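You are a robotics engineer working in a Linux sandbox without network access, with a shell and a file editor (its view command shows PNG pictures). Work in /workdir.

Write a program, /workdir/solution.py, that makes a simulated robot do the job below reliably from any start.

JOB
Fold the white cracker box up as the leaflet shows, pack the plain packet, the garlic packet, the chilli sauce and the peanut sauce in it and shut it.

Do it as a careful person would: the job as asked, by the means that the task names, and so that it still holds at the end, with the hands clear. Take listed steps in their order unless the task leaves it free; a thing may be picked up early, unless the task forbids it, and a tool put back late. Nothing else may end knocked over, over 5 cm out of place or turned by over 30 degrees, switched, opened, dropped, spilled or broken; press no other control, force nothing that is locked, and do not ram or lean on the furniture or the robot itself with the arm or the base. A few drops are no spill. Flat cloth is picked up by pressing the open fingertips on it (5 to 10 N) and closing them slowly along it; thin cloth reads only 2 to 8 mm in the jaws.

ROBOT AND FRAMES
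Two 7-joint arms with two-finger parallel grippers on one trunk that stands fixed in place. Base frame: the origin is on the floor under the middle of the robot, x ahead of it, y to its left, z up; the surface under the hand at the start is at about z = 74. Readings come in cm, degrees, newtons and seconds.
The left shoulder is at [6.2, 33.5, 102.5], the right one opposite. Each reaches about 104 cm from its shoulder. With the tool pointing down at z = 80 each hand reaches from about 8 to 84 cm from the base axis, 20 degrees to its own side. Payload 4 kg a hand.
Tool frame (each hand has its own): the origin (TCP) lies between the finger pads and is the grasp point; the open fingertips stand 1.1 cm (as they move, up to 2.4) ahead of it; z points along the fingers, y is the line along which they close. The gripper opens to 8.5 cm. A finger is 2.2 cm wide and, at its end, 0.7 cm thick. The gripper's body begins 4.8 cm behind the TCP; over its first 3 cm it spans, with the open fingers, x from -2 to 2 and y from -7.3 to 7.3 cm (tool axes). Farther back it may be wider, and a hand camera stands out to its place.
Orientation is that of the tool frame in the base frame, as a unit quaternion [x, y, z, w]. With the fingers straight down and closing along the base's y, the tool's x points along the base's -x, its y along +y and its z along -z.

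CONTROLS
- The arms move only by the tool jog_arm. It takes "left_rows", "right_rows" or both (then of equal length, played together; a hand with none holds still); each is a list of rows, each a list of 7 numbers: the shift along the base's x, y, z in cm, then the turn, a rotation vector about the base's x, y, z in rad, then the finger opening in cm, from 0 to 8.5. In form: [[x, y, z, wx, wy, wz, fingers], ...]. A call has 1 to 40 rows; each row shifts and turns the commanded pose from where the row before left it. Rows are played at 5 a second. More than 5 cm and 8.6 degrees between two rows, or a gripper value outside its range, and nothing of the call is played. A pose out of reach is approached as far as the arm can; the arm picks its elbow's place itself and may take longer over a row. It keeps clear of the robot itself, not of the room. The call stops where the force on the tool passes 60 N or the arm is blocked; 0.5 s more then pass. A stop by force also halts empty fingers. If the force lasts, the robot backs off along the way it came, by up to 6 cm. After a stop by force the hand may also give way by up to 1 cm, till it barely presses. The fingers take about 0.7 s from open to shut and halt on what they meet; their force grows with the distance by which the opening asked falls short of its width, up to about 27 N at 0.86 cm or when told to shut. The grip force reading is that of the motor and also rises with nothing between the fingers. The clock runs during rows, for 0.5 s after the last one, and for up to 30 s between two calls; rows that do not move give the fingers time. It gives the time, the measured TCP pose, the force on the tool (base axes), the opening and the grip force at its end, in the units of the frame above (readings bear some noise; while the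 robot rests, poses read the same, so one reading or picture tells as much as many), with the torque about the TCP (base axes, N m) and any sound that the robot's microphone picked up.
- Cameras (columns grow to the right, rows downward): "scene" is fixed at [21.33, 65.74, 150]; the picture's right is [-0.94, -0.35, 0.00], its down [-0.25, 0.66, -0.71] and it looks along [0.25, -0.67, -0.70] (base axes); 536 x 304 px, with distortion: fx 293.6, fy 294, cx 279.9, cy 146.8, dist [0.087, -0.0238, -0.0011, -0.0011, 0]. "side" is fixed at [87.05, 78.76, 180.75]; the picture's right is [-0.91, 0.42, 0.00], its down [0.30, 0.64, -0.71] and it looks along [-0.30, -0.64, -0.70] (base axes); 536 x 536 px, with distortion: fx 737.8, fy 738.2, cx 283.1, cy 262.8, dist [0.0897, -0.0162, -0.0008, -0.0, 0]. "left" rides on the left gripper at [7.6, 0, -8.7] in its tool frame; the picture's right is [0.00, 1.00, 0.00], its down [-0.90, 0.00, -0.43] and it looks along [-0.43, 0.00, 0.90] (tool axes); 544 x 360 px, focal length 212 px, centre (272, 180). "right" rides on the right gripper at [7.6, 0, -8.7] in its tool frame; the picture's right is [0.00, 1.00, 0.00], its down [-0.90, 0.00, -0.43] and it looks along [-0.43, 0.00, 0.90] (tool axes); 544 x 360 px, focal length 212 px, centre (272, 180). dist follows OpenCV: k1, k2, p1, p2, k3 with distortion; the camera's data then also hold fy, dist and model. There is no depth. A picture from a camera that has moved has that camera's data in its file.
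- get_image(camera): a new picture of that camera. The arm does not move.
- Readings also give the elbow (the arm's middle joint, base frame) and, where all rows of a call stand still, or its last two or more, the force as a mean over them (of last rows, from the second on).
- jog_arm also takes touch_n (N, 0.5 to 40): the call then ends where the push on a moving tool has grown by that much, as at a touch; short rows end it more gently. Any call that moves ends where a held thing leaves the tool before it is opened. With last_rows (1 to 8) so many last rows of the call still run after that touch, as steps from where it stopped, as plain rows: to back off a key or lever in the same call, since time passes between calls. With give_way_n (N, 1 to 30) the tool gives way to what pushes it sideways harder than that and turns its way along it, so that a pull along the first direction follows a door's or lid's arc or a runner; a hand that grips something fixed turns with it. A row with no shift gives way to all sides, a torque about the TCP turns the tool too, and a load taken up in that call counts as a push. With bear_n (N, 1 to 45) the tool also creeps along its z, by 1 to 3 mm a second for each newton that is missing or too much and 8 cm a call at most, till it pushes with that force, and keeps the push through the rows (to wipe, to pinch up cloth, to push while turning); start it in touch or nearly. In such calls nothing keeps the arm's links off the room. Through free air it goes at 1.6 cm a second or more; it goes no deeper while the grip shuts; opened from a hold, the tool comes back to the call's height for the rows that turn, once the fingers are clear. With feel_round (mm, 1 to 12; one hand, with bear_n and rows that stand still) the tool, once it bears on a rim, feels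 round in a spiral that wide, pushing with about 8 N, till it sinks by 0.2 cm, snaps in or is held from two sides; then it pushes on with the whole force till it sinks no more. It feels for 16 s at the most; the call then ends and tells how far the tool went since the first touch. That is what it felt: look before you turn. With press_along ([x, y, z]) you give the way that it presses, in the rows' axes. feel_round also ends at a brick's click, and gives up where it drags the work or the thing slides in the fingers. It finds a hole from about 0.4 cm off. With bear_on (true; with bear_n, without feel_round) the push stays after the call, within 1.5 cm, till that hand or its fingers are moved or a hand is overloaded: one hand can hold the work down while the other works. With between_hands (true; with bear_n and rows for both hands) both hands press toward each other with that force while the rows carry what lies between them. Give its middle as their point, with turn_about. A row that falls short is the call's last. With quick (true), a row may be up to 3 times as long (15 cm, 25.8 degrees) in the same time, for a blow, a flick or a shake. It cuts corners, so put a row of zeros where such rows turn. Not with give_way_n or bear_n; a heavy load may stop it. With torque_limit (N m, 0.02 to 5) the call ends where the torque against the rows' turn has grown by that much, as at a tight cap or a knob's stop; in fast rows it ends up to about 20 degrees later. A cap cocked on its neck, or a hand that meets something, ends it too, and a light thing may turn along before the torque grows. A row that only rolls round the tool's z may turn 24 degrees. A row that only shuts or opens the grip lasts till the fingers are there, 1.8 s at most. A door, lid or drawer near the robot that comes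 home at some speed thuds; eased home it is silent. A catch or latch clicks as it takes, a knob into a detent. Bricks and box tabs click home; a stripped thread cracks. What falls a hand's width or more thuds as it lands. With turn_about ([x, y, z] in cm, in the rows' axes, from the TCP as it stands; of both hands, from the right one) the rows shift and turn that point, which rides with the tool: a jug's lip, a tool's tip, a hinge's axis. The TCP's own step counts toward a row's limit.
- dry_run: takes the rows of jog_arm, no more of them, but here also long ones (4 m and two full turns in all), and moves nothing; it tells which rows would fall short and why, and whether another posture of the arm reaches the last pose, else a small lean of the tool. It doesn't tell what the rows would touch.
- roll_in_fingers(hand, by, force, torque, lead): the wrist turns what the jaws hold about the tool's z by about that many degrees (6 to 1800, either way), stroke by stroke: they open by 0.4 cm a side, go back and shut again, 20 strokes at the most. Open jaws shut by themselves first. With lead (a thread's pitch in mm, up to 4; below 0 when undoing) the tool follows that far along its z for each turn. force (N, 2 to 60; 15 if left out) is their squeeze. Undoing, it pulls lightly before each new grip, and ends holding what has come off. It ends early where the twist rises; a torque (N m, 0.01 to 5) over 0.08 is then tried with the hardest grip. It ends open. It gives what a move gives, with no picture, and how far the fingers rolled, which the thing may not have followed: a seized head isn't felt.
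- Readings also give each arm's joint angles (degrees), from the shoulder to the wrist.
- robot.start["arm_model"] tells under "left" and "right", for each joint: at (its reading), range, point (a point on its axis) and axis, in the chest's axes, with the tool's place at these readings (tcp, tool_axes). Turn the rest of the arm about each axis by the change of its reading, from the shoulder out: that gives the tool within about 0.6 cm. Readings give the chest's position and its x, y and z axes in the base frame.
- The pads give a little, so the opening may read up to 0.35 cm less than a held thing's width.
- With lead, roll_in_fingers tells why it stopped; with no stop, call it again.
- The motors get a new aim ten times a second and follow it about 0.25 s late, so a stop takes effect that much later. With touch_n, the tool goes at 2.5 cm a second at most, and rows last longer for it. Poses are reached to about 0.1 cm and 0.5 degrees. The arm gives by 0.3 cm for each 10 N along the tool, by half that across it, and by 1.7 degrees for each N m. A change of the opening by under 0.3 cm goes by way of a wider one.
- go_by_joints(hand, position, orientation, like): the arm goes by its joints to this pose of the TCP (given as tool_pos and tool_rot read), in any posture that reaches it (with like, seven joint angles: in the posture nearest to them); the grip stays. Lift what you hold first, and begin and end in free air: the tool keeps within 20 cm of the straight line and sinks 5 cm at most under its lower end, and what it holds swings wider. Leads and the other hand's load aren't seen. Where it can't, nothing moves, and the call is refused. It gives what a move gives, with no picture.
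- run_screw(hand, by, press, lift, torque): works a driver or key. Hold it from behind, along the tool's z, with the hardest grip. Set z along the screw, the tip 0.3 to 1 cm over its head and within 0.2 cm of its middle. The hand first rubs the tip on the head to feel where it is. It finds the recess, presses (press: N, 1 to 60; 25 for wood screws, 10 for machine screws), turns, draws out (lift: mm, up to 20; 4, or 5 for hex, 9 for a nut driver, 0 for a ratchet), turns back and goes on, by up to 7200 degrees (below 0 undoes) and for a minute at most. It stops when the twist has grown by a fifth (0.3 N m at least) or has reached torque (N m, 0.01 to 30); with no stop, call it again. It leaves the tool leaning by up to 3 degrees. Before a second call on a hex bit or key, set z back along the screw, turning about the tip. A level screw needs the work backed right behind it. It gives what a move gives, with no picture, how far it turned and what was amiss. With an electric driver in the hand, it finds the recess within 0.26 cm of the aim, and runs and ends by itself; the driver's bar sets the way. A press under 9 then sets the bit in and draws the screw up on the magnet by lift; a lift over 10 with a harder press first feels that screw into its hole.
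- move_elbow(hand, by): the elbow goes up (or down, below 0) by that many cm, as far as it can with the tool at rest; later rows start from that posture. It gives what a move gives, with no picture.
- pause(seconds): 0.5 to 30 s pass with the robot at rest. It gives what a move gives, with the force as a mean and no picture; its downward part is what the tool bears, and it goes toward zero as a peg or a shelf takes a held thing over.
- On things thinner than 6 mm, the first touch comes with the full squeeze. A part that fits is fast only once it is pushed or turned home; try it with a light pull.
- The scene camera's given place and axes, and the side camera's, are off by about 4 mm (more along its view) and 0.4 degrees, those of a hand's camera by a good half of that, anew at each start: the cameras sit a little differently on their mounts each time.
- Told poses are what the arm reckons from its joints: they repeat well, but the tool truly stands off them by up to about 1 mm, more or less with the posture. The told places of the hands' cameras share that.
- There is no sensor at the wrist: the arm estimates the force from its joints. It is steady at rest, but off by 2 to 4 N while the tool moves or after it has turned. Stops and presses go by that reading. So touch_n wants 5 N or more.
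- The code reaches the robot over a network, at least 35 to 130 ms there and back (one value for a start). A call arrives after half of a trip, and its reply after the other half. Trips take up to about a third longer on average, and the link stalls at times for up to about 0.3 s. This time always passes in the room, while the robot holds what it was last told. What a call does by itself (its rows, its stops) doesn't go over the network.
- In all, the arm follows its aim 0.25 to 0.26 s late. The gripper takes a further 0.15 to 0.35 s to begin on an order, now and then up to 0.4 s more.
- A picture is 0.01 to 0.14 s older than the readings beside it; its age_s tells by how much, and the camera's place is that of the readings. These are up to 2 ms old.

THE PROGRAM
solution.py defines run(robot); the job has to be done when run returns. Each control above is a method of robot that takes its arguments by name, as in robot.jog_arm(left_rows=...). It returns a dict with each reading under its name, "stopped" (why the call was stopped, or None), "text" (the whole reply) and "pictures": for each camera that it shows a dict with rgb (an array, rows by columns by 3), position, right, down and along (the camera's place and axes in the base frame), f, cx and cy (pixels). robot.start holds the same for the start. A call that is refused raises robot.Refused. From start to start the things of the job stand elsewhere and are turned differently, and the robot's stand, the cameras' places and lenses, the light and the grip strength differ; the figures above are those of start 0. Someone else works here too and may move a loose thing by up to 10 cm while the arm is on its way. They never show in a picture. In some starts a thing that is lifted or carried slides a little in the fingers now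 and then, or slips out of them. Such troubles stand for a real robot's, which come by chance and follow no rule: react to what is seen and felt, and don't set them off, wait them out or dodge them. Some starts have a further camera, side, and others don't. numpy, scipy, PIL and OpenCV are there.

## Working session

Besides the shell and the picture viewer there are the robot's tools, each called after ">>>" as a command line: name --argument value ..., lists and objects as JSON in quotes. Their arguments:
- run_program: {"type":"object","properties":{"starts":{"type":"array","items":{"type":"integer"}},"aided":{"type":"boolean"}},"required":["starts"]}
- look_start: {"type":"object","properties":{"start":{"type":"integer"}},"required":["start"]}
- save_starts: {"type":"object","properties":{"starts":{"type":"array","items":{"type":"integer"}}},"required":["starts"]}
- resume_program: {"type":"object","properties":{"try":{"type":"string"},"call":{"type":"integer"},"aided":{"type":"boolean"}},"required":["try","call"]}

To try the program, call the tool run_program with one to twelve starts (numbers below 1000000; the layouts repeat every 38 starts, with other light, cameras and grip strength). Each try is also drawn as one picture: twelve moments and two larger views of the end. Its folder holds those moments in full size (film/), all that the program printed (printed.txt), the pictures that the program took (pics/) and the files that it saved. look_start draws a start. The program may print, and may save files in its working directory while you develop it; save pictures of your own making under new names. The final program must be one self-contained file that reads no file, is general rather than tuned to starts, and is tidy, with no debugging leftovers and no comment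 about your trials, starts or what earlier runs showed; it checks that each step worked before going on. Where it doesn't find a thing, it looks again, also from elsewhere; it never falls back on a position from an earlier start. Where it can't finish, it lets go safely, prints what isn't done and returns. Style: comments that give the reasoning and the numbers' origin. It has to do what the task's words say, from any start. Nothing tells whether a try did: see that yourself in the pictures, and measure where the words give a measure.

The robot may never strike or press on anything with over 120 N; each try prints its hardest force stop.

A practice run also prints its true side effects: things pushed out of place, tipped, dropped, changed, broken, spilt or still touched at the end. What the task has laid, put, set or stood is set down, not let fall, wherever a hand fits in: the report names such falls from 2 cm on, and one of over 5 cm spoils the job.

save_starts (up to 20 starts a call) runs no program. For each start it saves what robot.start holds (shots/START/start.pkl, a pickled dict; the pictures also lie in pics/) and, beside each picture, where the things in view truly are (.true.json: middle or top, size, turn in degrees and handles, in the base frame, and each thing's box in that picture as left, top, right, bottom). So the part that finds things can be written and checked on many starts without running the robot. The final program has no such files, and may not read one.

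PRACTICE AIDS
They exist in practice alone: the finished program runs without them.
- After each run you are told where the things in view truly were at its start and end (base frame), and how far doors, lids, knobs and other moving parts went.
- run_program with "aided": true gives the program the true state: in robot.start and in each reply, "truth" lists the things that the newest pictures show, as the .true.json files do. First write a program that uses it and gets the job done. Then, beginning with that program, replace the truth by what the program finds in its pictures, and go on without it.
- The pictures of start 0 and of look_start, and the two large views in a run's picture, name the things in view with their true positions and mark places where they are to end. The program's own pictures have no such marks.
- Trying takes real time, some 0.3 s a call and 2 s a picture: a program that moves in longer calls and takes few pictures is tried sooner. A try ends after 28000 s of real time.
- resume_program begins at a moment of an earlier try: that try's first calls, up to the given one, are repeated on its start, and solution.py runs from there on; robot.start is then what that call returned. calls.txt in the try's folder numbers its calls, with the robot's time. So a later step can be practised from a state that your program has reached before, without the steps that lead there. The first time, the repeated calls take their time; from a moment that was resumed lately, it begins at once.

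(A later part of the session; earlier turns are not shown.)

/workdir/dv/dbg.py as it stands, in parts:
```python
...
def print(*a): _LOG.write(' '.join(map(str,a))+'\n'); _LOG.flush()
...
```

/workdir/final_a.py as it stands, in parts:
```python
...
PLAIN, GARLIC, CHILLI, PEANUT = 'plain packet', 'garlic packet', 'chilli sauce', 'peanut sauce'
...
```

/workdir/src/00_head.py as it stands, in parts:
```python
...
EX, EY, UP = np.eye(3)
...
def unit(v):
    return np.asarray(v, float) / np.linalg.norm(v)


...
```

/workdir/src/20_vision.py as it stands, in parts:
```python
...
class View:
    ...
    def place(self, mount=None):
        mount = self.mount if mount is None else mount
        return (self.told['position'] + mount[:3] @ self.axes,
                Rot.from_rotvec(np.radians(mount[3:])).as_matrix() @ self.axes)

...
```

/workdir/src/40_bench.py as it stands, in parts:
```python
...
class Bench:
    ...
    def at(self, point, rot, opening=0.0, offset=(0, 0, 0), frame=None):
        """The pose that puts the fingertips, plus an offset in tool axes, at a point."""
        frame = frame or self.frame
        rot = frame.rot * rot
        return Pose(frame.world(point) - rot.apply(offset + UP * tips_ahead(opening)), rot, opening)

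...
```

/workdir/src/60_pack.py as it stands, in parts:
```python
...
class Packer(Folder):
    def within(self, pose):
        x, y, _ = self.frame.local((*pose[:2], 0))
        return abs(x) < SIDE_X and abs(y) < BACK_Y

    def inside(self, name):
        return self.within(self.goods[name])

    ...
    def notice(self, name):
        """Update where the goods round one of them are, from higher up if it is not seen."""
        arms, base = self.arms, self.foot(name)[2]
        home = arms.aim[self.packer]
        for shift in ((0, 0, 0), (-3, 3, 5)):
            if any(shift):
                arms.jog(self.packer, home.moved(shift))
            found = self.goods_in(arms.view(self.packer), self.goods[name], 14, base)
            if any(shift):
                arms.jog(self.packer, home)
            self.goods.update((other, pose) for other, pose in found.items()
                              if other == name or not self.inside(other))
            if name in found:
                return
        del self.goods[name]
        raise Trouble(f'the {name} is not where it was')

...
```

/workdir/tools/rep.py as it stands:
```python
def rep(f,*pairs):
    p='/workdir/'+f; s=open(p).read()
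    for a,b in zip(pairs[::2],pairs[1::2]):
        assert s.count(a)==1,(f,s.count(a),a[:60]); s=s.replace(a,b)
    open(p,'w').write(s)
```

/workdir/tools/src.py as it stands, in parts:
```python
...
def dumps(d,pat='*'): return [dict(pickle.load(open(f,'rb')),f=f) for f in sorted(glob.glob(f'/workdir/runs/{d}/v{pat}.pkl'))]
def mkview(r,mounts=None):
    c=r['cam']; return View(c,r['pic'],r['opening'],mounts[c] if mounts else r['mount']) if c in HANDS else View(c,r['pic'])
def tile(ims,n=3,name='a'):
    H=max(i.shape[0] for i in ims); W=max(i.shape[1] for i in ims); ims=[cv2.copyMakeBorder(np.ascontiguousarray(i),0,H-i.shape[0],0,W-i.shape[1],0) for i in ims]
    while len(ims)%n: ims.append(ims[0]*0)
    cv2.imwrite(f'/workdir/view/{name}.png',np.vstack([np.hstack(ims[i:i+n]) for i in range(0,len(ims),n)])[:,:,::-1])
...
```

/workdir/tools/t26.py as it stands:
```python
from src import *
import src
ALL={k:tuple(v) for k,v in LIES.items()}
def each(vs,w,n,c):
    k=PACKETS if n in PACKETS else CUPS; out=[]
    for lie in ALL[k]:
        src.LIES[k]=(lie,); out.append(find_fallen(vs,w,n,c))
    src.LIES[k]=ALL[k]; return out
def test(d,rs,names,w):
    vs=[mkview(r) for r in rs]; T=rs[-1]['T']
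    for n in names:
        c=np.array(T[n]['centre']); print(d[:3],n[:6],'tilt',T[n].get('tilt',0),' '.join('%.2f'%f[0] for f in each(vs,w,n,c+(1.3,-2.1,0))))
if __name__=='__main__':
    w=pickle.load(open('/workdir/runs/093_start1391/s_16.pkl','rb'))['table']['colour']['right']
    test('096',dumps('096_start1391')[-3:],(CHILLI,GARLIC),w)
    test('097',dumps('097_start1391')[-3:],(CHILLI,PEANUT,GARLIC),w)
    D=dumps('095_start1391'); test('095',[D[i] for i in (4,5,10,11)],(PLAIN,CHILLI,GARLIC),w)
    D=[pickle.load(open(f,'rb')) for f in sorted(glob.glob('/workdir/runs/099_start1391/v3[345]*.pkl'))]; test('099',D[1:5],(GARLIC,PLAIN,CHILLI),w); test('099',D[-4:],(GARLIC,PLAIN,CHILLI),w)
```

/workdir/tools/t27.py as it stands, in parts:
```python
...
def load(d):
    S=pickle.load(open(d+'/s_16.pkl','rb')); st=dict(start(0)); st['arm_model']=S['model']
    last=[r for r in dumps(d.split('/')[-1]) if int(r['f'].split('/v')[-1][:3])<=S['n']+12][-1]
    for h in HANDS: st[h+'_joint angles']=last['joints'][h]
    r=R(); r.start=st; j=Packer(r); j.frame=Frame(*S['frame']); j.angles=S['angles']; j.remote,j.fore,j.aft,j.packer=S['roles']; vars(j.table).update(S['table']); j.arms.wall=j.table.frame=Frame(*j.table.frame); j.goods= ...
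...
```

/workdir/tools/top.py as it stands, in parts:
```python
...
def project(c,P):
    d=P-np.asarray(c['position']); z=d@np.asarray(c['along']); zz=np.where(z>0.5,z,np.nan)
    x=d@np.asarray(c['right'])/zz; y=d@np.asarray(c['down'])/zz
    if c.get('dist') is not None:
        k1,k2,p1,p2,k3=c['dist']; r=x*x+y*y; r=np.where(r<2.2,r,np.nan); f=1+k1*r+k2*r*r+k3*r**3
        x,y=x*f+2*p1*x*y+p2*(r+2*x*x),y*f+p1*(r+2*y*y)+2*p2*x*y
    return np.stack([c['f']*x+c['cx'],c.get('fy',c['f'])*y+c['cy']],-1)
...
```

>>> run_program --starts '[2421,2462,2503,2544,2585,2626]' --aided true

```text
start 2421: the program ran to its end; ended at 1100 s after 560 calls; force stops 0; side effects: none; picture: runs/102_start2421/film.png
truly, at the start (base frame, cm): white cracker box middle [50.1, -0.7, 74.1], turned 7.0 degrees; plain packet middle [44.4, -38.0, 75.7], turned 167.0 degrees; white cracker box inside top [50.0, -0.6, 74.3], turned 7.0 degrees; garlic packet middle [57.0, -31.8, 75.7], turned -82.0 degrees; chilli sauce middle [45.0, -28.3, 75.7], turned -146.0 degrees; peanut sauce middle [67.0, -33.8, 75.7], turned -116.0 degrees; white cracker box left side middle [38.1, -2.1, 74.1], turned to 0.0 degrees (shut 90.0, open 0.0); white cracker box left front ear middle [39.3, -12.8, 74.1], turned to -0.0 degrees (shut 90.0, open 0.0); white cracker box left back ear middle [36.9, 8.3, 74.1], turned to 0.0 degrees (shut 90.0, open 0.0); white cracker box front wall middle [51.3, -11.2, 74.1], turned to -0.0 degrees (shut 90.0, open 0.0); white cracker box back wall middle [48.8, 9.8, 74.1], turned to -0.0 degrees (shut 90.0, open 0.0); white cracker box wall top middle [51.6, -14.0, 74.1], turned to -0.0 degrees (shut 90.0, open 0.0); white cracker box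 inner wall middle [51.9, -16.6, 74.1], turned to 0.0 degrees (shut 90.0, open 0.0); white cracker box left lid wing middle [36.6, 18.8, 74.1], turned to 0.0 degrees (shut 90.0, open 0.0); white cracker box right side middle [62.0, 0.7, 74.1], turned to 0.0 degrees (shut 90.0, open 0.0); white cracker box lid middle [47.6, 19.8, 74.1], turned to 0.0 degrees (shut 90.0, open 0.0)
truly, at the end (base frame, cm): white cracker box middle [45.3, 4.4, 74.1], turned -1.0 degrees; plain packet middle [42.4, 8.7, 76.0], turned 179.0 degrees; white cracker box inside top [45.3, 4.6, 74.3], turned -1.0 degrees; garlic packet middle [42.7, 1.7, 76.0], turned 0.0 degrees; chilli sauce middle [50.5, 7.8, 76.0], turned -147.0 degrees; peanut sauce middle [50.3, -1.3, 76.6], turned 179.0 degrees; white cracker box lid flap middle [45.7, 30.5, 84.0], turned to 83.3 degrees (shut 90.0, open 0.0); white cracker box wall top middle [45.2, -3.4, 79.0], turned to 88.6 degrees (shut 90.0, open 0.0); slotted post middle [43.5, 39.2, 82.0], turned -90.0 degrees; white cracker box left lid wing middle [36.6, 23.7, 80.9], turned to 96.9 degrees (shut 90.0, open 0.0); white cracker box inner wall middle [45.2, -3.0, 76.6], turned to 90.5 degrees (shut 90.0, open 0.0); white cracker box front wall middle [45.2, -3.7, 76.6], turned to 89.4 degrees (shut 90.0, open 0.0); white cracker box lid middle [45.6, 24.0, 79.1], turned to -1.7 degrees (shut 90.0, open 0.0); white cracker box right front ear middle [51.9, -3.5, 76.6], turned to 89.6 degrees (shut 90.0, open 0.0); white cracker box right lid wing middle [54.5, 23.5, 80.9], turned to 100.7 degrees (shut 90.0, open 0.0); white cracker box left front ear middle [38.5, -3.3, 76.6], turned to 89.6 degrees (shut 90.0, open 0.0)
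truly, parts that move: white cracker box left side turns from 90 (shut) to 0 (open) degrees: 0 at the start, 0 to 161.3 on the way, 89.9 at the end; white cracker box left front ear turns from 90 (shut) to 0 (open) degrees: -0 at the start, -78.9 to 146.7 on the way, 89.6 at the end; white cracker box left back ear turns from 90 (shut) to 0 (open) degrees: 0 at the start, -78.9 to 158.6 on the way, 91.3 at the end; white cracker box front wall turns from 90 (shut) to 0 (open) degrees: -0 at the start, -0 to 90.6 on the way, 89.4 at the end; white cracker box back wall turns from 90 (shut) to 0 (open) degrees: -0 at the start, -0.4 to 24.6 on the way, 24.5 at the end; white cracker box wall top turns from 90 (shut) to 0 (open) degrees: -0 at the start, -0 to 98 on the way, 88.6 at the end; white cracker box inner wall turns from 90 (shut) to 0 (open) degrees: 0 at the start, 0 to 108.3 on the way, 90.5 at the end; white cracker box left lid wing turns from 90 (shut) to 0 (open) degrees: 0 at the start, 0 to 172 on the way, 96.9 at the end

start 2462: the program ran to its end; ended at 1120 s after 557 calls; force stops 0; side effects: none; picture: runs/102_start2462/film.png
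truly, at the start (base frame, cm): white cracker box middle [45.7, -0.4, 74.1], turned 3.0 degrees; plain packet middle [33.5, -27.4, 75.7], turned 96.0 degrees; white cracker box inside top [45.7, -0.2, 74.3], turned 3.0 degrees; garlic packet middle [52.8, -41.5, 75.7], turned -48.0 degrees; chilli sauce middle [62.3, -30.4, 75.7], turned 153.0 degrees; peanut sauce middle [46.5, -30.2, 75.7], turned -31.0 degrees; white cracker box left side middle [33.7, -1.0, 74.1], turned to 0.0 degrees (shut 90.0, open 0.0); white cracker box left back ear middle [33.1, 9.5, 74.1], turned to 0.0 degrees (shut 90.0, open 0.0); white cracker box back wall middle [45.1, 10.2, 74.1], turned to -0.0 degrees (shut 90.0, open 0.0); white cracker box left front ear middle [34.3, -11.8, 74.1], turned to -0.0 degrees (shut 90.0, open 0.0); white cracker box front wall middle [46.3, -10.9, 74.1], turned to -0.0 degrees (shut 90.0, open 0.0); white cracker box left lid wing middle [33.5, 19.9, 74.1], turned to 0.0 degrees (shut 90.0, open 0.0); white cracker box inner wall middle [46.6, -16.4, 74.1], turned to 0.0 degrees (shut 90.0, open 0.0); white cracker box lid middle [44.6, 20.2, 74.1], turned to 0.0 degrees (shut 90.0, open 0.0); white cracker box wall top middle [46.5, -13.7, 74.1], turned to -0.0 degrees (shut 90.0, open 0.0); white cracker box right side middle [57.8, 0.3, 74.1], turned to 0.0 degrees (shut 90.0, open 0.0)
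truly, at the end (base frame, cm): white cracker box middle [44.5, -8.8, 74.1], turned 3.0 degrees; plain packet middle [41.4, -4.8, 76.0], turned -179.0 degrees; white cracker box inside top [44.4, -8.7, 74.3], turned 3.0 degrees; garlic packet middle [41.8, -11.7, 76.0], turned 3.0 degrees; chilli sauce middle [49.4, -5.1, 76.0], turned 155.0 degrees; peanut sauce middle [49.2, -11.2, 76.5], turned 60.0 degrees; white cracker box lid flap middle [43.3, 17.1, 84.1], turned to 85.0 degrees (shut 90.0, open 0.0); white cracker box wall top middle [44.8, -16.7, 78.9], turned to 92.5 degrees (shut 90.0, open 0.0); white cracker box left lid wing middle [34.7, 9.9, 81.0], turned to 99.2 degrees (shut 90.0, open 0.0); white cracker box lid middle [43.6, 10.7, 79.2], turned to -1.7 degrees (shut 90.0, open 0.0); white cracker box inner wall middle [44.8, -16.3, 76.6], turned to 86.6 degrees (shut 90.0, open 0.0); white cracker box front wall middle [44.8, -17.0, 76.6], turned to 89.4 degrees (shut 90.0, open 0.0); white cracker box right lid wing middle [52.5, 10.7, 81.0], turned to 100.8 degrees (shut 90.0, open 0.0); white cracker box right front ear middle [51.5, -16.4, 76.6], turned to 89.6 degrees (shut 90.0, open 0.0); white cracker box left front ear middle [38.1, -17.0, 76.6], turned to 89.6 degrees (shut 90.0, open 0.0); white cracker box right side middle [54.1, -8.4, 76.6], turned to 89.5 degrees (shut 90.0, open 0.0)
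truly, parts that move: white cracker box left side turns from 90 (shut) to 0 (open) degrees: 0 at the start, 0 to 161.4 on the way, 90 at the end; white cracker box left back ear turns from 90 (shut) to 0 (open) degrees: 0 at the start, -78.9 to 158.4 on the way, 91.6 at the end; white cracker box back wall turns from 90 (shut) to 0 (open) degrees: -0 at the start, -0.3 to 24.9 on the way, 24.9 at the end; white cracker box left front ear turns from 90 (shut) to 0 (open) degrees: -0 at the start, -78.9 to 144 on the way, 89.6 at the end; white cracker box front wall turns from 90 (shut) to 0 (open) degrees: -0 at the start, -0 to 90.7 on the way, 89.4 at the end; white cracker box left lid wing turns from 90 (shut) to 0 (open) degrees: 0 at the start, 0 to 172 on the way, 99.2 at the end; white cracker box inner wall turns from 90 (shut) to 0 (open) degrees: 0 at the start, 0 to 108.3 on the way, 86.6 at the end; white cracker box lid turns from 90 (shut) to 0 (open) degrees: 0 at the start, -1.9 to 1.2 on the way, -1.7 at the end

start 2503: the program ran to its end; ended at 974 s after 490 calls; force stops 0; side effects: none; picture: runs/102_start2503/film.png
truly, at the start (base frame, cm): white cracker box middle [63.6, -1.2, 74.1], turned -4.0 degrees; plain packet middle [58.3, -31.2, 75.7], turned 25.0 degrees; white cracker box inside top [63.6, -1.0, 74.3], turned -4.0 degrees; garlic packet middle [70.8, -42.7, 75.7], turned 38.0 degrees; chilli sauce middle [73.8, -32.2, 75.7], turned -125.0 degrees; peanut sauce middle [76.2, -22.9, 75.7], turned 109.0 degrees; white cracker box left back ear middle [52.3, 10.1, 74.1], turned to 0.0 degrees (shut 90.0, open 0.0); white cracker box left side middle [51.6, -0.4, 74.1], turned to 0.0 degrees (shut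 90.0, open 0.0); white cracker box back wall middle [64.3, 9.3, 74.1], turned to -0.0 degrees (shut 90.0, open 0.0); white cracker box left lid wing middle [54.0, 20.4, 74.1], turned to 0.0 degrees (shut 90.0, open 0.0); white cracker box lid middle [65.0, 19.4, 74.1], turned to 0.0 degrees (shut 90.0, open 0.0); white cracker box left front ear middle [50.8, -11.1, 74.1], turned to -0.0 degrees (shut 90.0, open 0.0); white cracker box front wall middle [62.9, -11.8, 74.1], turned to -0.0 degrees (shut 90.0, open 0.0); white cracker box right back ear middle [76.4, 8.4, 74.1], turned to 0.0 degrees (shut 90.0, open 0.0); white cracker box lid flap middle [65.7, 28.9, 74.1], turned to 0.0 degrees (shut 90.0, open 0.0); white cracker box right side middle [75.7, -2.0, 74.1], turned to 0.0 degrees (shut 90.0, open 0.0)
truly, at the end (base frame, cm): white cracker box middle [48.9, -7.0, 74.1], turned -7.0 degrees; plain packet middle [47.0, -2.5, 76.0], turned -6.0 degrees; white cracker box inside top [48.9, -6.8, 74.3], turned -7.0 degrees; garlic packet middle [46.0, -9.2, 76.0], turned -8.0 degrees; peanut sauce middle [53.7, -10.6, 76.0], turned 101.0 degrees; white cracker box left lid wing middle [40.1, -5.4, 77.1], turned to 98.6 degrees (shut 90.0, open 0.0); white cracker box left side middle [39.3, -5.8, 76.6], turned to 90.4 degrees (shut 90.0, open 0.0); white cracker box left front ear middle [41.3, -13.9, 76.5], turned to 89.6 degrees (shut 90.0, open 0.0); white cracker box wall top middle [47.9, -14.7, 78.9], turned to 92.4 degrees (shut 90.0, open 0.0); white cracker box lid middle [49.0, -6.2, 78.9], turned to 92.7 degrees (shut 90.0, open 0.0); white cracker box lid flap middle [48.0, -13.9, 76.9], turned to 86.9 degrees (shut 90.0, open 0.0); white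 cracker box inner wall middle [48.0, -14.4, 76.6], turned to 86.8 degrees (shut 90.0, open 0.0); white cracker box left back ear middle [43.0, 1.7, 76.5], turned to 89.5 degrees (shut 90.0, open 0.0); white cracker box front wall middle [47.9, -15.1, 76.6], turned to 89.4 degrees (shut 90.0, open 0.0); white cracker box back wall middle [49.9, 1.3, 76.6], turned to 87.4 degrees (shut 90.0, open 0.0); white cracker box right front ear middle [54.6, -15.6, 76.5], turned to 89.6 degrees (shut 90.0, open 0.0)
truly, parts that move: white cracker box left back ear turns from 90 (shut) to 0 (open) degrees: 0 at the start, -78.9 to 155.2 on the way, 89.5 at the end; white cracker box left side turns from 90 (shut) to 0 (open) degrees: 0 at the start, 0 to 161.5 on the way, 90.4 at the end; white cracker box back wall turns from 90 (shut) to 0 (open) degrees: -0 at the start, -0.4 to 90.5 on the way, 87.4 at the end; white cracker box left lid wing turns from 90 (shut) to 0 (open) degrees: 0 at the start, -0.1 to 172 on the way, 98.6 at the end; white cracker box lid turns from 90 (shut) to 0 (open) degrees: 0 at the start, -4.1 to 92.7 on the way, 92.7 at the end; white cracker box left front ear turns from 90 (shut) to 0 (open) degrees: -0 at the start, -78.9 to 142.9 on the way, 89.6 at the end; white cracker box front wall turns from 90 (shut) to 0 (open) degrees: -0 at the start, -0 to 91.2 on the way, 89.4 at the end; white cracker box right back ear turns from 90 (shut) to 0 (open) degrees: 0 at the start, -78.9 to 151.2 on the way, 87.4 at the end

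start 2544: the program ran to its end; ended at 961 s after 487 calls; force stops 0; side effects: none; picture: runs/102_start2544/film.png
truly, at the start (base frame, cm): white cracker box middle [57.2, -1.6, 74.1], turned -16.0 degrees; plain packet middle [53.0, -47.1, 75.7], turned 46.0 degrees; white cracker box inside top [57.3, -1.5, 74.3], turned -16.0 degrees; garlic packet middle [53.7, -33.3, 75.7], turned 75.0 degrees; chilli sauce middle [44.8, -25.3, 75.7], turned -165.0 degrees; peanut sauce middle [62.5, -31.6, 75.7], turned -6.0 degrees; white cracker box left side middle [45.6, 1.7, 74.1], turned to 0.0 degrees (shut 90.0, open 0.0); white cracker box left front ear middle [42.7, -8.7, 74.1], turned to -0.0 degrees (shut 90.0, open 0.0); white cracker box left back ear middle [48.5, 11.8, 74.1], turned to 0.0 degrees (shut 90.0, open 0.0); white cracker box front wall middle [54.3, -11.8, 74.1], turned to -0.0 degrees (shut 90.0, open 0.0); white cracker box wall top middle [53.6, -14.4, 74.1], turned to -0.0 degrees (shut 90.0, open 0.0); white cracker box back wall middle [60.1, 8.6, 74.1], turned to -0.0 degrees (shut 90.0, open 0.0); white cracker box inner wall middle [52.9, -17.0, 74.1], turned to 0.0 degrees (shut 90.0, open 0.0); white cracker box left lid wing middle [52.3, 21.5, 74.1], turned to 0.0 degrees (shut 90.0, open 0.0); slotted post middle [43.5, 34.2, 82.0], turned -90.0 degrees; white cracker box lid middle [62.8, 18.2, 74.1], turned to 0.0 degrees (shut 90.0, open 0.0)
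truly, at the end (base frame, cm): white cracker box middle [48.8, -4.2, 74.1], turned 4.0 degrees; plain packet middle [46.0, -0.7, 76.0], turned 4.0 degrees; white cracker box inside top [48.8, -4.1, 74.3], turned 4.0 degrees; garlic packet middle [47.1, -9.9, 76.8], turned 4.0 degrees; chilli sauce middle [44.8, -25.3, 75.7], turned -165.0 degrees; peanut sauce middle [62.5, -31.6, 75.7], turned -6.0 degrees; white cracker box wall top middle [49.3, -12.1, 79.0], turned to 87.9 degrees (shut 90.0, open 0.0); white cracker box lid flap middle [47.0, 21.2, 84.9], turned to 84.9 degrees (shut 90.0, open 0.0); white cracker box inner wall middle [49.3, -11.7, 76.6], turned to 91.2 degrees (shut 90.0, open 0.0); white cracker box front wall middle [49.3, -12.4, 76.6], turned to 89.4 degrees (shut 90.0, open 0.0); white cracker box left front ear middle [42.6, -12.5, 76.6], turned to 89.6 degrees (shut 90.0, open 0.0); white cracker box left side middle [39.1, -4.9, 76.6], turned to 90.0 degrees (shut 90.0, open 0.0); white cracker box right front ear middle [56.0, -11.6, 76.5], turned to 89.6 degrees (shut 90.0, open 0.0); white cracker box left lid wing middle [38.6, 13.9, 81.5], turned to 98.7 degrees (shut 90.0, open 0.0); white cracker box lid middle [47.4, 15.0, 79.7], turned to -1.3 degrees (shut 90.0, open 0.0); white cracker box right side middle [58.4, -3.6, 76.6], turned to 90.1 degrees (shut 90.0, open 0.0)
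truly, parts that move: white cracker box left side turns from 90 (shut) to 0 (open) degrees: 0 at the start, 0 to 161.2 on the way, 90 at the end; white cracker box left front ear turns from 90 (shut) to 0 (open) degrees: -0 at the start, -78.8 to 144.8 on the way, 89.6 at the end; white cracker box left back ear turns from 90 (shut) to 0 (open) degrees: 0 at the start, -78.9 to 157.3 on the way, 90.5 at the end; white cracker box front wall turns from 90 (shut) to 0 (open) degrees: -0 at the start, -0 to 90.6 on the way, 89.4 at the end; white cracker box wall top turns from 90 (shut) to 0 (open) degrees: -0 at the start, -0 to 98.1 on the way, 87.9 at the end; white cracker box back wall turns from 90 (shut) to 0 (open) degrees: -0 at the start, -0.4 to 27.3 on the way, 27.3 at the end; white cracker box inner wall turns from 90 (shut) to 0 (open) degrees: 0 at the start, 0 to 109.1 on the way, 91.2 at the end; white cracker box left lid wing turns from 90 (shut) to 0 (open) degrees: 0 at the start, 0 to 172 on the way, 98.7 at the end

start 2585: the program ran to its end; ended at 1221 s after 561 calls; force stops 0; side effects: none; picture: runs/102_start2585/film.png
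truly, at the start (base frame, cm): white cracker box middle [53.1, 47.2, 74.1], turned 47.0 degrees; plain packet middle [59.7, 15.2, 75.7], turned 112.0 degrees; white cracker box inside top [53.0, 47.3, 74.3], turned 47.0 degrees; garlic packet middle [66.6, 23.0, 75.7], turned 159.0 degrees; chilli sauce middle [75.0, 29.6, 75.7], turned 59.0 degrees; peanut sauce middle [86.5, 25.0, 75.7], turned 102.0 degrees; white cracker box left back ear middle [37.2, 45.7, 74.1], turned to 0.0 degrees (shut 90.0, open 0.0); white cracker box back wall middle [45.4, 54.5, 74.1], turned to -0.0 degrees (shut 90.0, open 0.0); white cracker box left side middle [44.8, 38.4, 74.1], turned to 0.0 degrees (shut 90.0, open 0.0); white cracker box left lid wing middle [30.3, 53.6, 74.1], turned to 0.0 degrees (shut 90.0, open 0.0); white cracker box lid middle [38.1, 61.4, 74.1], turned to 0.0 degrees (shut 90.0, open 0.0); white cracker box left front ear middle [52.6, 31.1, 74.1], turned to -0.0 degrees (shut 90.0, open 0.0); white cracker box right back ear middle [53.7, 63.2, 74.1], turned to 0.0 degrees (shut 90.0, open 0.0); white cracker box lid flap middle [31.1, 68.0, 74.1], turned to 0.0 degrees (shut 90.0, open 0.0); white cracker box front wall middle [60.8, 39.9, 74.1], turned to -0.0 degrees (shut 90.0, open 0.0); white cracker box right lid wing middle [45.5, 69.6, 74.1], turned to 0.0 degrees (shut 90.0, open 0.0)
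truly, at the end (base frame, cm): white cracker box middle [31.4, 37.8, 74.1], turned -32.0 degrees; plain packet middle [31.3, 42.6, 76.0], turned 148.0 degrees; white cracker box inside top [31.5, 38.0, 74.3], turned -32.0 degrees; garlic packet middle [28.2, 36.5, 76.0], turned 149.0 degrees; chilli sauce middle [37.7, 37.8, 76.0], turned 43.0 degrees; peanut sauce middle [47.6, 30.4, 76.2], turned 76.0 degrees; white cracker box right lid wing middle [48.8, 49.2, 81.6], turned to 100.7 degrees (shut 90.0, open 0.0); white cracker box lid flap middle [44.8, 59.5, 85.1], turned to 82.2 degrees (shut 90.0, open 0.0); white cracker box lid middle [41.5, 54.3, 79.8], turned to -1.1 degrees (shut 90.0, open 0.0); white cracker box right back ear middle [41.5, 40.9, 76.5], turned to 88.4 degrees (shut 90.0, open 0.0); white cracker box left lid wing middle [33.6, 58.5, 81.6], turned to 97.9 degrees (shut 90.0, open 0.0); white cracker box right front ear middle [33.0, 27.6, 76.5], turned to 89.6 degrees (shut 90.0, open 0.0); white cracker box right side middle [39.6, 32.8, 76.6], turned to 90.9 degrees (shut 90.0, open 0.0); white cracker box back wall middle [36.8, 46.6, 75.3], turned to 27.7 degrees (shut 90.0, open 0.0); white cracker box wall top middle [27.3, 31.1, 78.9], turned to 94.1 degrees (shut 90.0, open 0.0); white cracker box left back ear middle [29.6, 48.2, 76.5], turned to 88.4 degrees (shut 90.0, open 0.0)
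truly, parts that move: white cracker box left back ear turns from 90 (shut) to 0 (open) degrees: 0 at the start, -78.9 to 152.7 on the way, 88.4 at the end; white cracker box back wall turns from 90 (shut) to 0 (open) degrees: -0 at the start, -0.4 to 28.1 on the way, 27.7 at the end; white cracker box left side turns from 90 (shut) to 0 (open) degrees: 0 at the start, 0 to 161.4 on the way, 90.2 at the end; white cracker box left lid wing turns from 90 (shut) to 0 (open) degrees: 0 at the start, 0 to 172 on the way, 97.9 at the end; white cracker box lid turns from 90 (shut) to 0 (open) degrees: 0 at the start, -5.1 to 1.3 on the way, -1.1 at the end; white cracker box left front ear turns from 90 (shut) to 0 (open) degrees: -0 at the start, -78.9 to 145.3 on the way, 89.6 at the end; white cracker box right back ear turns from 90 (shut) to 0 (open) degrees: 0 at the start, -78.9 to 153 on the way, 88.4 at the end; white cracker box lid flap turns from 90 (shut) to 0 (open) degrees: 0 at the start, -11.9 to 140.9 on the way, 82.2 at the end

start 2626: the program ran to its end; ended at 1048 s after 526 calls; force stops 0; side effects: none; picture: runs/102_start2626/film.png
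truly, at the start (base frame, cm): white cracker box middle [49.1, -3.8, 74.1], turned 10.0 degrees; plain packet middle [36.9, -46.8, 75.7], turned -80.0 degrees; white cracker box inside top [49.1, -3.7, 74.3], turned 10.0 degrees; garlic packet middle [40.2, -33.3, 75.7], turned 155.0 degrees; chilli sauce middle [48.5, -43.6, 75.7], turned 94.0 degrees; peanut sauce middle [63.6, -44.4, 75.7], turned -20.0 degrees; white cracker box right side middle [61.0, -1.8, 74.1], turned to 0.0 degrees (shut 90.0, open 0.0); white cracker box front wall middle [50.9, -14.3, 74.1], turned to -0.0 degrees (shut 90.0, open 0.0); white cracker box right front ear middle [62.8, -12.4, 74.1], turned to -0.0 degrees (shut 90.0, open 0.0); white cracker box back wall middle [47.3, 6.6, 74.1], turned to -0.0 degrees (shut 90.0, open 0.0); white cracker box wall top middle [51.4, -17.0, 74.1], turned to -0.0 degrees (shut 90.0, open 0.0); white cracker box right back ear middle [59.2, 8.6, 74.1], turned to 0.0 degrees (shut 90.0, open 0.0); leaflet middle [77.5, -16.5, 87.3], turned -93.0 degrees; white cracker box inner wall middle [51.9, -19.6, 74.1], turned to 0.0 degrees (shut 90.0, open 0.0); white cracker box left side middle [37.2, -5.9, 74.1], turned to 0.0 degrees (shut 90.0, open 0.0); white cracker box left front ear middle [39.1, -16.5, 74.1], turned to -0.0 degrees (shut 90.0, open 0.0)
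truly, at the end (base frame, cm): white cracker box middle [46.0, 8.3, 74.1], turned 6.0 degrees; plain packet middle [42.9, 12.2, 76.0], turned -173.0 degrees; white cracker box inside top [45.9, 8.5, 74.3], turned 6.0 degrees; garlic packet middle [43.4, 5.3, 76.0], turned -175.0 degrees; chilli sauce middle [51.2, 3.2, 76.6], turned -174.0 degrees; peanut sauce middle [63.6, -44.4, 75.7], turned -20.0 degrees; white cracker box lid flap middle [43.4, 33.6, 85.1], turned to 85.2 degrees (shut 90.0, open 0.0); white cracker box wall top middle [46.7, 0.5, 79.0], turned to 86.9 degrees (shut 90.0, open 0.0); white cracker box left lid wing middle [35.2, 26.1, 81.6], turned to 97.4 degrees (shut 90.0, open 0.0); white cracker box lid middle [44.0, 27.5, 79.8], turned to -1.4 degrees (shut 90.0, open 0.0); slotted post middle [33.5, 34.4, 82.0], turned -90.0 degrees; white cracker box front wall middle [46.8, 0.2, 76.6], turned to 89.4 degrees (shut 90.0, open 0.0); white cracker box inner wall middle [46.7, 0.9, 76.6], turned to 92.3 degrees (shut 90.0, open 0.0); white cracker box right lid wing middle [52.9, 27.9, 81.6], turned to 100.5 degrees (shut 90.0, open 0.0); white cracker box left front ear middle [40.1, -0.1, 76.6], turned to 89.6 degrees (shut 90.0, open 0.0); white cracker box right front ear middle [53.4, 1.2, 76.5], turned to 89.6 degrees (shut 90.0, open 0.0)
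truly, parts that move: white cracker box right side turns from 90 (shut) to 0 (open) degrees: 0 at the start, 0 to 161.3 on the way, 91.6 at the end; white cracker box front wall turns from 90 (shut) to 0 (open) degrees: -0 at the start, -0 to 90.7 on the way, 89.4 at the end; white cracker box right front ear turns from 90 (shut) to 0 (open) degrees: -0 at the start, -78.9 to 143.6 on the way, 89.6 at the end; white cracker box back wall turns from 90 (shut) to 0 (open) degrees: -0 at the start, -0.2 to 27.9 on the way, 27.9 at the end; white cracker box wall top turns from 90 (shut) to 0 (open) degrees: -0 at the start, -0 to 98.1 on the way, 86.9 at the end; white cracker box right back ear turns from 90 (shut) to 0 (open) degrees: 0 at the start, -78.9 to 151.5 on the way, 87.6 at the end; white cracker box inner wall turns from 90 (shut) to 0 (open) degrees: 0 at the start, 0 to 109.8 on the way, 92.3 at the end; white cracker box left side turns from 90 (shut) to 0 (open) degrees: 0 at the start, 0 to 161.3 on the way, 90 at the end
```

```bash
cd /workdir; cat > tools/dr.sh <<'EOF'
for d in /workdir/runs/$1_*; do echo "#### ${d##*/}"; grep  "STATE\|FALLEN\|^Could\|Not done\|CRASH\|Error\|arm \|is folded" $d/log.txt | grep -v "for practice" | cut -c1-110 | sed 's/ packet\| sauce//; s/yaw [-0-9.]* local//'; done; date
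EOF
bash tools/dr.sh 102
```

```text
#### 102_start2421
Could not pack the plain: a move of the right hand ended early: stopped in row 8 (right hand): the held
  FALLEN plain (1.85, 0.0) head 170 c 0.92 err -0.0,0.1 true 0 169.0 z 1.7
  STATE plain tilt 0  -4.4,-32.4,1.7
  STATE garlic tilt 90  -0.4,-12.2,2.5
  FALLEN garlic (2.65, 90) head 172 c 0.89 err -0.1,0.0 true 90 -9.0 z 2.5
Could not stand the garlic up: a finger met something beside the garlic packet.
  FALLEN garlic (2.65, 90) head 170 c 0.83 err -0.1,-0.0 true 90 -10.0 z 2.5
  FALLEN garlic (1.85, 0.0) head 51 c 0.76 err -0.2,0.1 true 0 52.0 z 1.7
  STATE garlic tilt 0  5.6,-17.7,1.7
  STATE peanut tilt 83  5.4,-5.1,2.5
  FALLEN peanut (2.35, 83) head 202 c 0.97 err -0.0,-0.3 true 83 -168.0 z 2.5
Could not stand the peanut up: a finger met something beside the peanut sauce.
  FALLEN peanut (2.35, 83) head 203 c 1.00 err 0.0,-0.3 true 83 -168.0 z 2.5
Could not stand the peanut up: a finger met something beside the peanut sauce.
  FALLEN peanut (2.35, 83) head 202 c 0.98 err -0.0,-0.3 true 83 -168.0 z 2.5
Could not stand the peanut up: a finger met something beside the peanut sauce.
  FALLEN peanut (2.35, 83) head 203 c 0.99 err -0.0,-0.2 true 83 -168.0 z 2.5
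Could not stand the peanut up: a finger met something beside the peanut sauce.
  FALLEN peanut (2.35, 83) head 202 c 0.99 err -0.0,-0.2 true 83 -168.0 z 2.5
Could not stand the peanut up: a finger met something beside the peanut sauce.
  STATE peanut tilt 83  5.5,-5.1,2.5
Could not pack the peanut: the peanut sauce is not to be seen.
Could not pack the peanut: the peanut sauce does not lie in its place.
Could not pack the peanut: the peanut sauce does not lie in its place.
Could not pack the peanut: the peanut sauce does not lie in its place.
Not done: pack the peanut; check the goods; shut the lid.
#### 102_start2462
  STATE plain tilt 1  -7.2,-6.6,6.8
  FALLEN plain (5.4, 0.0) head 135 c 0.55 err -0.7,-0.4 true 1 137.0 z 6.8
  FALLEN plain (1.85, 0.0) head 164 c 0.78 err 0.1,-0.1 true 0 166.0 z 1.7
  STATE plain tilt 0  -10.4,-19.3,1.7
  STATE chilli tilt 0  12.3,-5.8,1.7
  FALLEN chilli (1.85, 0.0) head 30 c 0.80 err -0.1,-0.2 true 0 150.0 z 1.7
  STATE chilli tilt 0  12.4,-5.8,1.7
  STATE peanut tilt 83  4.0,-10.4,2.2
  FALLEN peanut (2.35, 83) head 272 c 0.79 err 6.4,6.0 true 83 -4.0 z 2.2
Could not stand the peanut up: the peanut sauce is not between the fingers.
  FALLEN peanut (2.35, 83) head 257 c 0.88 err 6.4,6.8 true 83 -4.0 z 2.2
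Could not stand the peanut up: a finger met something beside the peanut sauce.
  FALLEN peanut (2.35, 83) head 261 c 0.86 err 6.5,5.4 true 83 -4.0 z 2.2
Could not stand the peanut up: the peanut sauce is not between the fingers.
  FALLEN peanut (2.35, 83) head 274 c 0.81 err 6.6,5.9 true 83 -4.0 z 2.2
Could not stand the peanut up: the peanut sauce is not between the fingers.
  FALLEN peanut (2.35, 83) head 261 c 0.87 err 6.5,7.6 true 83 -4.0 z 2.2
Could not stand the peanut up: the arm has no room to turn the peanut sauce.
  STATE peanut tilt 83  4.0,-10.4,2.2
Could not pack the peanut: the peanut sauce is not where it was.
Could not pack the peanut: the peanut sauce is not where it was.
Could not pack the peanut: the peanut sauce is not where it was.
Could not pack the peanut: the peanut sauce does not lie in its place.
Not done: pack the peanut; check the goods; shut the lid.
#### 102_start2503
  STATE plain tilt 90  3.4,-11.2,2.4
  FALLEN plain (2.65, 90) head 3 c 0.82 err 0.2,-0.1 true 90 5.0 z 2.4
  FALLEN plain (1.85, 0.0) head 29 c 0.81 err -0.0,-0.1 true 0 29.0 z 1.7
  STATE plain tilt 0  5.0,-15.7,1.7
Could not pack the plain: the plain packet does not lie in its place.
  STATE chilli tilt 0  14.5,-5.6,1.7
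  FALLEN chilli (1.85, 0.0) head 150 c 0.87 err 0.1,-0.1 true 0 -129.0 z 1.7
  STATE chilli tilt 0  14.4,-5.6,1.7
  STATE peanut tilt 0  21.7,-9.5,1.7
  FALLEN peanut (1.85, 0.0) head 45 c 0.86 err 0.1,-0.1 true 0 108.0 z 1.7
  STATE peanut tilt 0  21.7,-9.5,1.7
The box is folded, packed and shut.
#### 102_start2544
  STATE plain tilt 23  0.8,-11.8,3.5
  FALLEN plain (4.0, 30) head 359 c 0.84 err 0.1,-0.1 true 23 -1.0 z 3.5
  FALLEN plain (1.85, 0.0) head -1 c 0.63 err -0.1,-0.3 true 0 -1.0 z 1.7
  STATE plain tilt 0  20.7,-0.2,1.7
  STATE garlic tilt 90  -1.8,-4.5,2.8
  FALLEN garlic (2.65, 90) head 7 c 0.77 err -0.3,-0.1 true 90 7.0 z 2.8
Could not stand the garlic up: a finger met something beside the garlic packet.
  FALLEN garlic (2.65, 90) head 7 c 0.76 err -0.3,-0.1 true 90 7.0 z 2.8
Could not stand the garlic up: a finger met something beside the garlic packet.
  FALLEN garlic (2.65, 90) head 7 c 0.78 err -0.3,-0.1 true 90 7.0 z 2.8
Could not stand the garlic up: a finger met something beside the garlic packet.
  FALLEN garlic (2.65, 90) head 187 c 0.77 err -0.4,-0.1 true 90 7.0 z 2.8
Could not stand the garlic up: a finger met something beside the garlic packet.
  FALLEN garlic (2.65, 90) head 187 c 0.77 err -0.4,-0.1 true 90 7.0 z 2.8
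Could not stand the garlic up: a finger met something beside the garlic packet.
  STATE garlic tilt 90  -1.8,-4.4,2.8
Could not pack the garlic: the garlic packet does not lie in its place.
Could not pack the garlic: the garlic packet is not between the fingers.
Could not pack the garlic: the garlic packet does not lie in its place.
Could not pack the garlic: the garlic packet is not between the fingers.
Not done: pack the garlic; pack the chilli sauce; pack the peanut sauce; check the goods; shut the lid.
#### 102_start2585
  TEXT 332 left hand out of reach, approached as far as the arm can: row 6 (row 6: joint 4 at its end (1 is at
  STATE garlic tilt 0  34.8,-7.1,1.7
  TEXT 336 left hand out of reach, approached as far as the arm can: row 1 (row 1: the arm is stretched; short
  TEXT 339 left hand out of reach, approached as far as the arm can: row 2 (row 2: joint 4 at its end (1 is at
  FALLEN garlic (1.85, 0.0) head 164 c 0.67 err -0.3,0.1 true 0 164.0 z 1.7
  STATE garlic tilt 0  34.7,-7.2,1.7
  TEXT 381 left hand out of reach, approached as far as the arm can: row 2 (row 2: joint 4 at its end (1 is at
  TEXT 382 left hand out of reach, approached as far as the arm can: row 1 (row 1: joint 4 at its end (1 is at
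  TEXT 383 left hand out of reach, approached as far as the arm can: row 1 (row 1: joint 4 at its end (1 is at
  STATE chilli tilt 0  34.5,2.2,1.7
  TEXT 388 left hand out of reach, approached as far as the arm can: row 2 (row 2: joint 4 at its end (1 is at
  TEXT 389 left hand out of reach, approached as far as the arm can: row 2 (row 2: joint 4 at its end (1 is at
  TEXT 390 left hand out of reach, approached as far as the arm can: row 1 (row 1: joint 4 at its end (1 is at
  FALLEN chilli (1.85, 0.0) head 45 c 0.90 err -0.2,0.2 true 0 59.0 z 1.7
  STATE chilli tilt 0  34.5,2.1,1.7
Could not pack the chilli: the things round the chilli sauce do not lie still.
  TEXT 445 left hand out of reach, approached as far as the arm can: row 19 (row 19: joint 4 at its end (1 is 
  TEXT 446 left hand out of reach, approached as far as the arm can: row 1 (row 1: joint 4 at its end (1 is at
  STATE peanut tilt 83  -3.1,-3.6,2.2
  FALLEN peanut (2.35, 83) head 231 c 0.99 err -2.8,0.4 true 83 62.0 z 2.2
Could not stand the peanut up: the arm has no room to turn the peanut sauce.
  FALLEN peanut (2.35, 83) head 231 c 0.99 err -2.7,0.5 true 83 62.0 z 2.2
Could not stand the peanut up: the arm has no room to turn the peanut sauce.
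  FALLEN peanut (2.35, 83) head 234 c 0.99 err -2.9,0.4 true 83 62.0 z 2.2
Could not stand the peanut up: the arm has no room to turn the peanut sauce.
  FALLEN peanut (2.35, 83) head 233 c 0.99 err -2.8,0.4 true 83 62.0 z 2.2
Could not stand the peanut up: the arm has no room to turn the peanut sauce.
  FALLEN peanut (2.35, 83) head 236 c 1.00 err 2.1,-1.3 true 83 62.0 z 2.2
  STATE peanut tilt 83  17.8,2.1,2.2
Could not pack the peanut: the peanut sauce is not to be seen.
Could not pack the peanut: 'plain packet'.
Could not pack the peanut: 'plain packet'.
Could not pack the peanut: the peanut sauce is not to be seen.
Not done: pack the peanut; check the goods; shut the lid.
#### 102_start2626
  STATE garlic tilt 90  -3.8,-11.9,2.5
  FALLEN garlic (2.65, 90) head 168 c 0.89 err -0.1,-0.2 true 90 168.0 z 2.5
  TEXT 340 right hand out of reach, approached as far as the arm can: row 2 (row 2: joint 6 at its end (1 is a
  FALLEN garlic (1.85, 0.0) head 112 c 0.91 err -0.1,-0.2 true 0 113.0 z 1.7
  STATE garlic tilt 0  -3.6,-14.5,1.7
  STATE chilli tilt 83  6.0,-5.2,2.5
  FALLEN chilli (2.35, 83) head 180 c 1.00 err -0.3,-0.1 true 83 180.0 z 2.5
Could not stand the chilli up: a finger met something beside the chilli sauce.
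  FALLEN chilli (2.35, 83) head 182 c 0.99 err -0.2,-0.2 true 83 -179.0 z 2.5
Could not stand the chilli up: a finger met something beside the chilli sauce.
  FALLEN chilli (2.35, 83) head 183 c 0.99 err -0.2,-0.2 true 83 -178.0 z 2.5
Could not stand the chilli up: a finger met something beside the chilli sauce.
  FALLEN chilli (2.35, 83) head 185 c 0.98 err -0.2,-0.2 true 83 -176.0 z 2.5
Could not stand the chilli up: a finger met something beside the chilli sauce.
  FALLEN chilli (2.35, 83) head 186 c 0.99 err -0.2,-0.1 true 83 -175.0 z 2.5
Could not stand the chilli up: a finger met something beside the chilli sauce.
  STATE chilli tilt 83  9.4,-4.9,2.5
Could not pack the chilli: the chilli sauce is not to be seen.
Could not pack the chilli: the chilli sauce is not where it was.
Could not pack the chilli: the chilli sauce does not lie in its place.
Could not pack the chilli: the chilli sauce does not lie in its place.
Not done: pack the chilli; pack the peanut sauce; check the goods; shut the lid.
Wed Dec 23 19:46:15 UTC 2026
```

```bash
cd /workdir
python3 - <<'EOF'
import sys; sys.path.insert(0,'tools')
from rep import rep
rep('src/60_pack.py',"if other == name or not self.inside(other))","if other == name or not self.within(self.goods.get(other, pose)))")
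EOF
cat > tools/t28.py <<'EOF'
from t26 import *
def case(d,name,k=0):
    L=open(f'/workdir/runs/{d}/log.txt').read().split('\n'); S=pickle.load(open(f'/workdir/runs/{d}/s_16.pkl','rb')); hand=S['roles'][3]
    i=[i for i,l in enumerate(L) if l.startswith('  FALLEN '+name)][k]; n0=int([l for l in L[:i] if l[:1].isdigit()][-1].split()[0])
    rs=[r for r in dumps(d) if int(r['f'].split('/v')[-1][:3])>n0][:4]
    return rs,S['table']['colour'][hand]
if __name__=='__main__':
    ims=[]
    for d in ('102_start2462','102_start2585'):
        rs,w=case(d,PEANUT); c=np.array(rs[0]['T'][PEANUT]['centre'])
        for r in rs:
            v=mkview(r); u=v.project(c[None])[0].astype(int); im=cv2.copyMakeBorder(v.told['rgb'],90,90,90,90,0); ims.append(cv2.resize(im[u[1]+15:u[1]+165,u[0]+15:u[0]+165],None,fx=1.8,fy=1.8))
    tile(ims,4,'a')
EOF
cd tools; OMP_NUM_THREADS=1 python3 t28.py; cd ..; grep -B9 -A4 "does not lie in its place" runs/102_start2503/log.txt | cut -c1-130
```

```text
330 plan_grip plain packet 28.5,0.0,0.0,0.0,7.0 way 0 
332 notice pl err(0.1,0.1,0) true in box(7.8,-16.5,1.7,36) 
334 notice pl err(0.1,0.0,0) true in box(7.8,-16.5,1.7,36) 
337 grasp g=4.65 25N 
338 carry g=4.65 pl? 
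  let go plain packet r(-2.7,4.2,1.8) F(0,2,-0) g 4.65
341 set_down e(1.0,-1.6,6.0) 
344 look r e(0.1,-0.1,-0.2) 92/125  
344 FAIL 17 e(0.1,-0.1,-0.2) 
Could not pack the plain packet: the plain packet does not lie in its place.
346 look r e(0.0,-0.1,-0.2) 97/131  
346 plan_grip plain packet -1.7,0.0,0.0,0.0,7.0 way 0 
348 notice pl err(-0.2,0.2,-1) true in box(-2.0,2.4,2.0,6) 
350 notice pl err(-0.3,0.1,-0) true in box(-2.0,2.4,2.0,6) 
```

View /workdir/view/a.png

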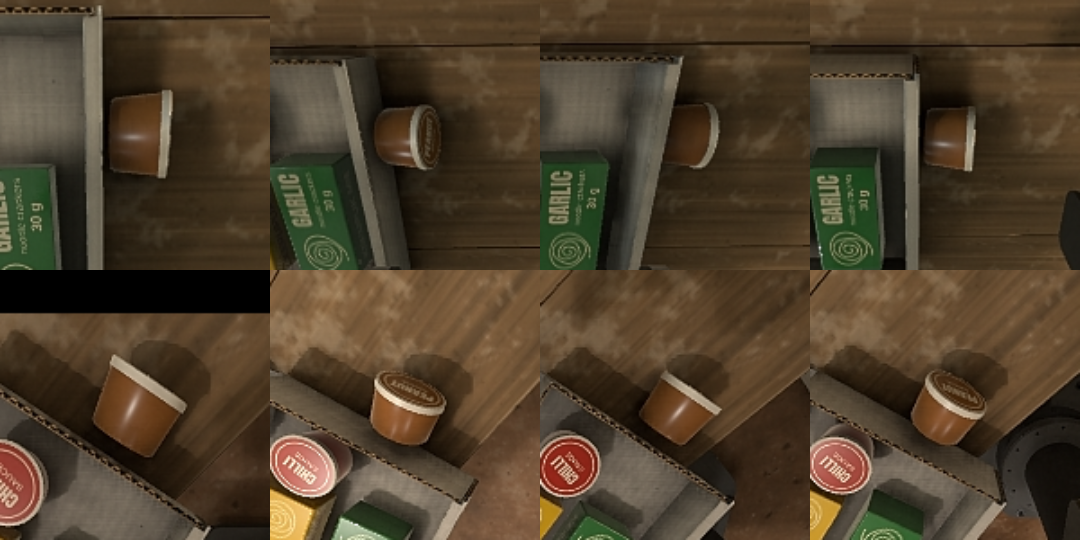

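```bash
cd /workdir/tools; export OMP_NUM_THREADS=1; cat > t29.py <<'EOF'
from t28 import *
def cases():
    w=pickle.load(open('/workdir/runs/093_start1391/s_16.pkl','rb'))['table']['colour']['right']
    out=[('096',dumps('096_start1391')[-3:],w,CHILLI),('097',dumps('097_start1391')[-3:],w,CHILLI),('097',dumps('097_start1391')[-3:],w,PEANUT)]
    for d,n,k in (('2462',PEANUT,0),('2585',PEANUT,0),('2585',PEANUT,4),('2421',PEANUT,0),('2626',CHILLI,0),('2462',CHILLI,0),('2503',CHILLI,0),('2503',PEANUT,0),('2585',CHILLI,0)):
        out.append((d,*case('102_start'+d,n,k),n))
    return out
if __name__=='__main__':
  for d,rs,w,n in cases():
    t=rs[0]['T'][n]; c=np.array(t['centre']); vals=[]
    for r in rs:
        v=mkview(r); e=unit(v.place()[0]-c)
        P=c+(UP*2.1 if t.get('tilt',0)>45 else UP*1.7)+np.array([(x,y,0) for x in(-.8,0,.8) for y in(-.8,0,.8)])
        vals.append(np.nanmedian(v.at(P)-w,0))
    print(d,n[:6],t.get('tilt',0),' '.join('%.2f,%.2f,%.2f'%tuple(x) for x in vals))
EOF
python3 t29.py 2>&1 | grep -v Warn
```

```text
Traceback (most recent call last):
  File "/workdir/tools/t29.py", line 15, in <module>
    print(d,n[:6],t.get('tilt',0),' '.join('%.2f,%.2f,%.2f'%tuple(x) for x in vals))
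                                  ~~~~~~~~^^^^^^^^^^^^^^^^^^^^^^^^^^^^^^^^^^^^^^^^^
  File "/workdir/tools/t29.py", line 15, in <genexpr>
    print(d,n[:6],t.get('tilt',0),' '.join('%.2f,%.2f,%.2f'%tuple(x) for x in vals))
                                           ~~~~~~~~~~~~~~~~^~~~~~~~~
TypeError: only length-1 arrays can be converted to Python scalars
```

```bash
cd /workdir/tools; export OMP_NUM_THREADS=1; sed -i 's/np.nanmedian(v.at(P)-w,0)/np.nanmedian(v.at(P[None])[0]-w,0)/' t29.py; python3 t29.py 2>&1 | grep -v Warn
```

```text
096 chilli 83 0.60,0.43,-0.56 0.41,0.41,-0.60 0.56,0.42,-0.48
097 chilli 83 0.80,0.46,-0.76 0.66,0.41,-0.58 0.77,0.46,-0.66
097 peanut 83 0.22,0.03,-0.17 0.16,0.01,-0.21 0.08,0.04,-0.04
2462 peanut 83 0.21,0.04,-0.33 0.08,0.05,-0.31 0.42,-0.03,-0.67 0.13,0.04,-0.19
2585 peanut 83 0.31,0.02,-0.17 0.20,0.02,0.13 0.35,0.01,-0.17 0.22,0.01,-0.05
2585 peanut 83 0.31,0.02,-0.17 0.20,0.02,0.13 0.35,0.01,-0.17 0.22,0.01,-0.05
2421 peanut 83 0.43,-0.03,-0.30 0.48,-0.03,-0.30 0.35,-0.01,-0.23 0.33,0.01,-0.14
2626 chilli 83 0.79,0.49,-0.55 0.76,0.49,-0.58 0.48,0.40,-0.61 0.77,0.49,-0.65
2462 chilli 0 0.51,0.31,-0.17 -0.27,0.18,0.43 0.31,0.22,-0.34 0.46,0.30,-0.16
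2503 chilli 0 0.04,0.20,0.23 0.02,0.23,0.26 0.06,0.21,0.18 0.08,0.22,0.21
2503 peanut 0 -0.03,0.01,0.20 -0.20,0.04,0.40 -0.07,0.02,0.26 -0.09,0.02,0.11
2585 chilli 0 0.51,0.32,-0.19 0.05,0.20,0.32 0.45,0.29,-0.15 0.62,0.33,-0.34
```

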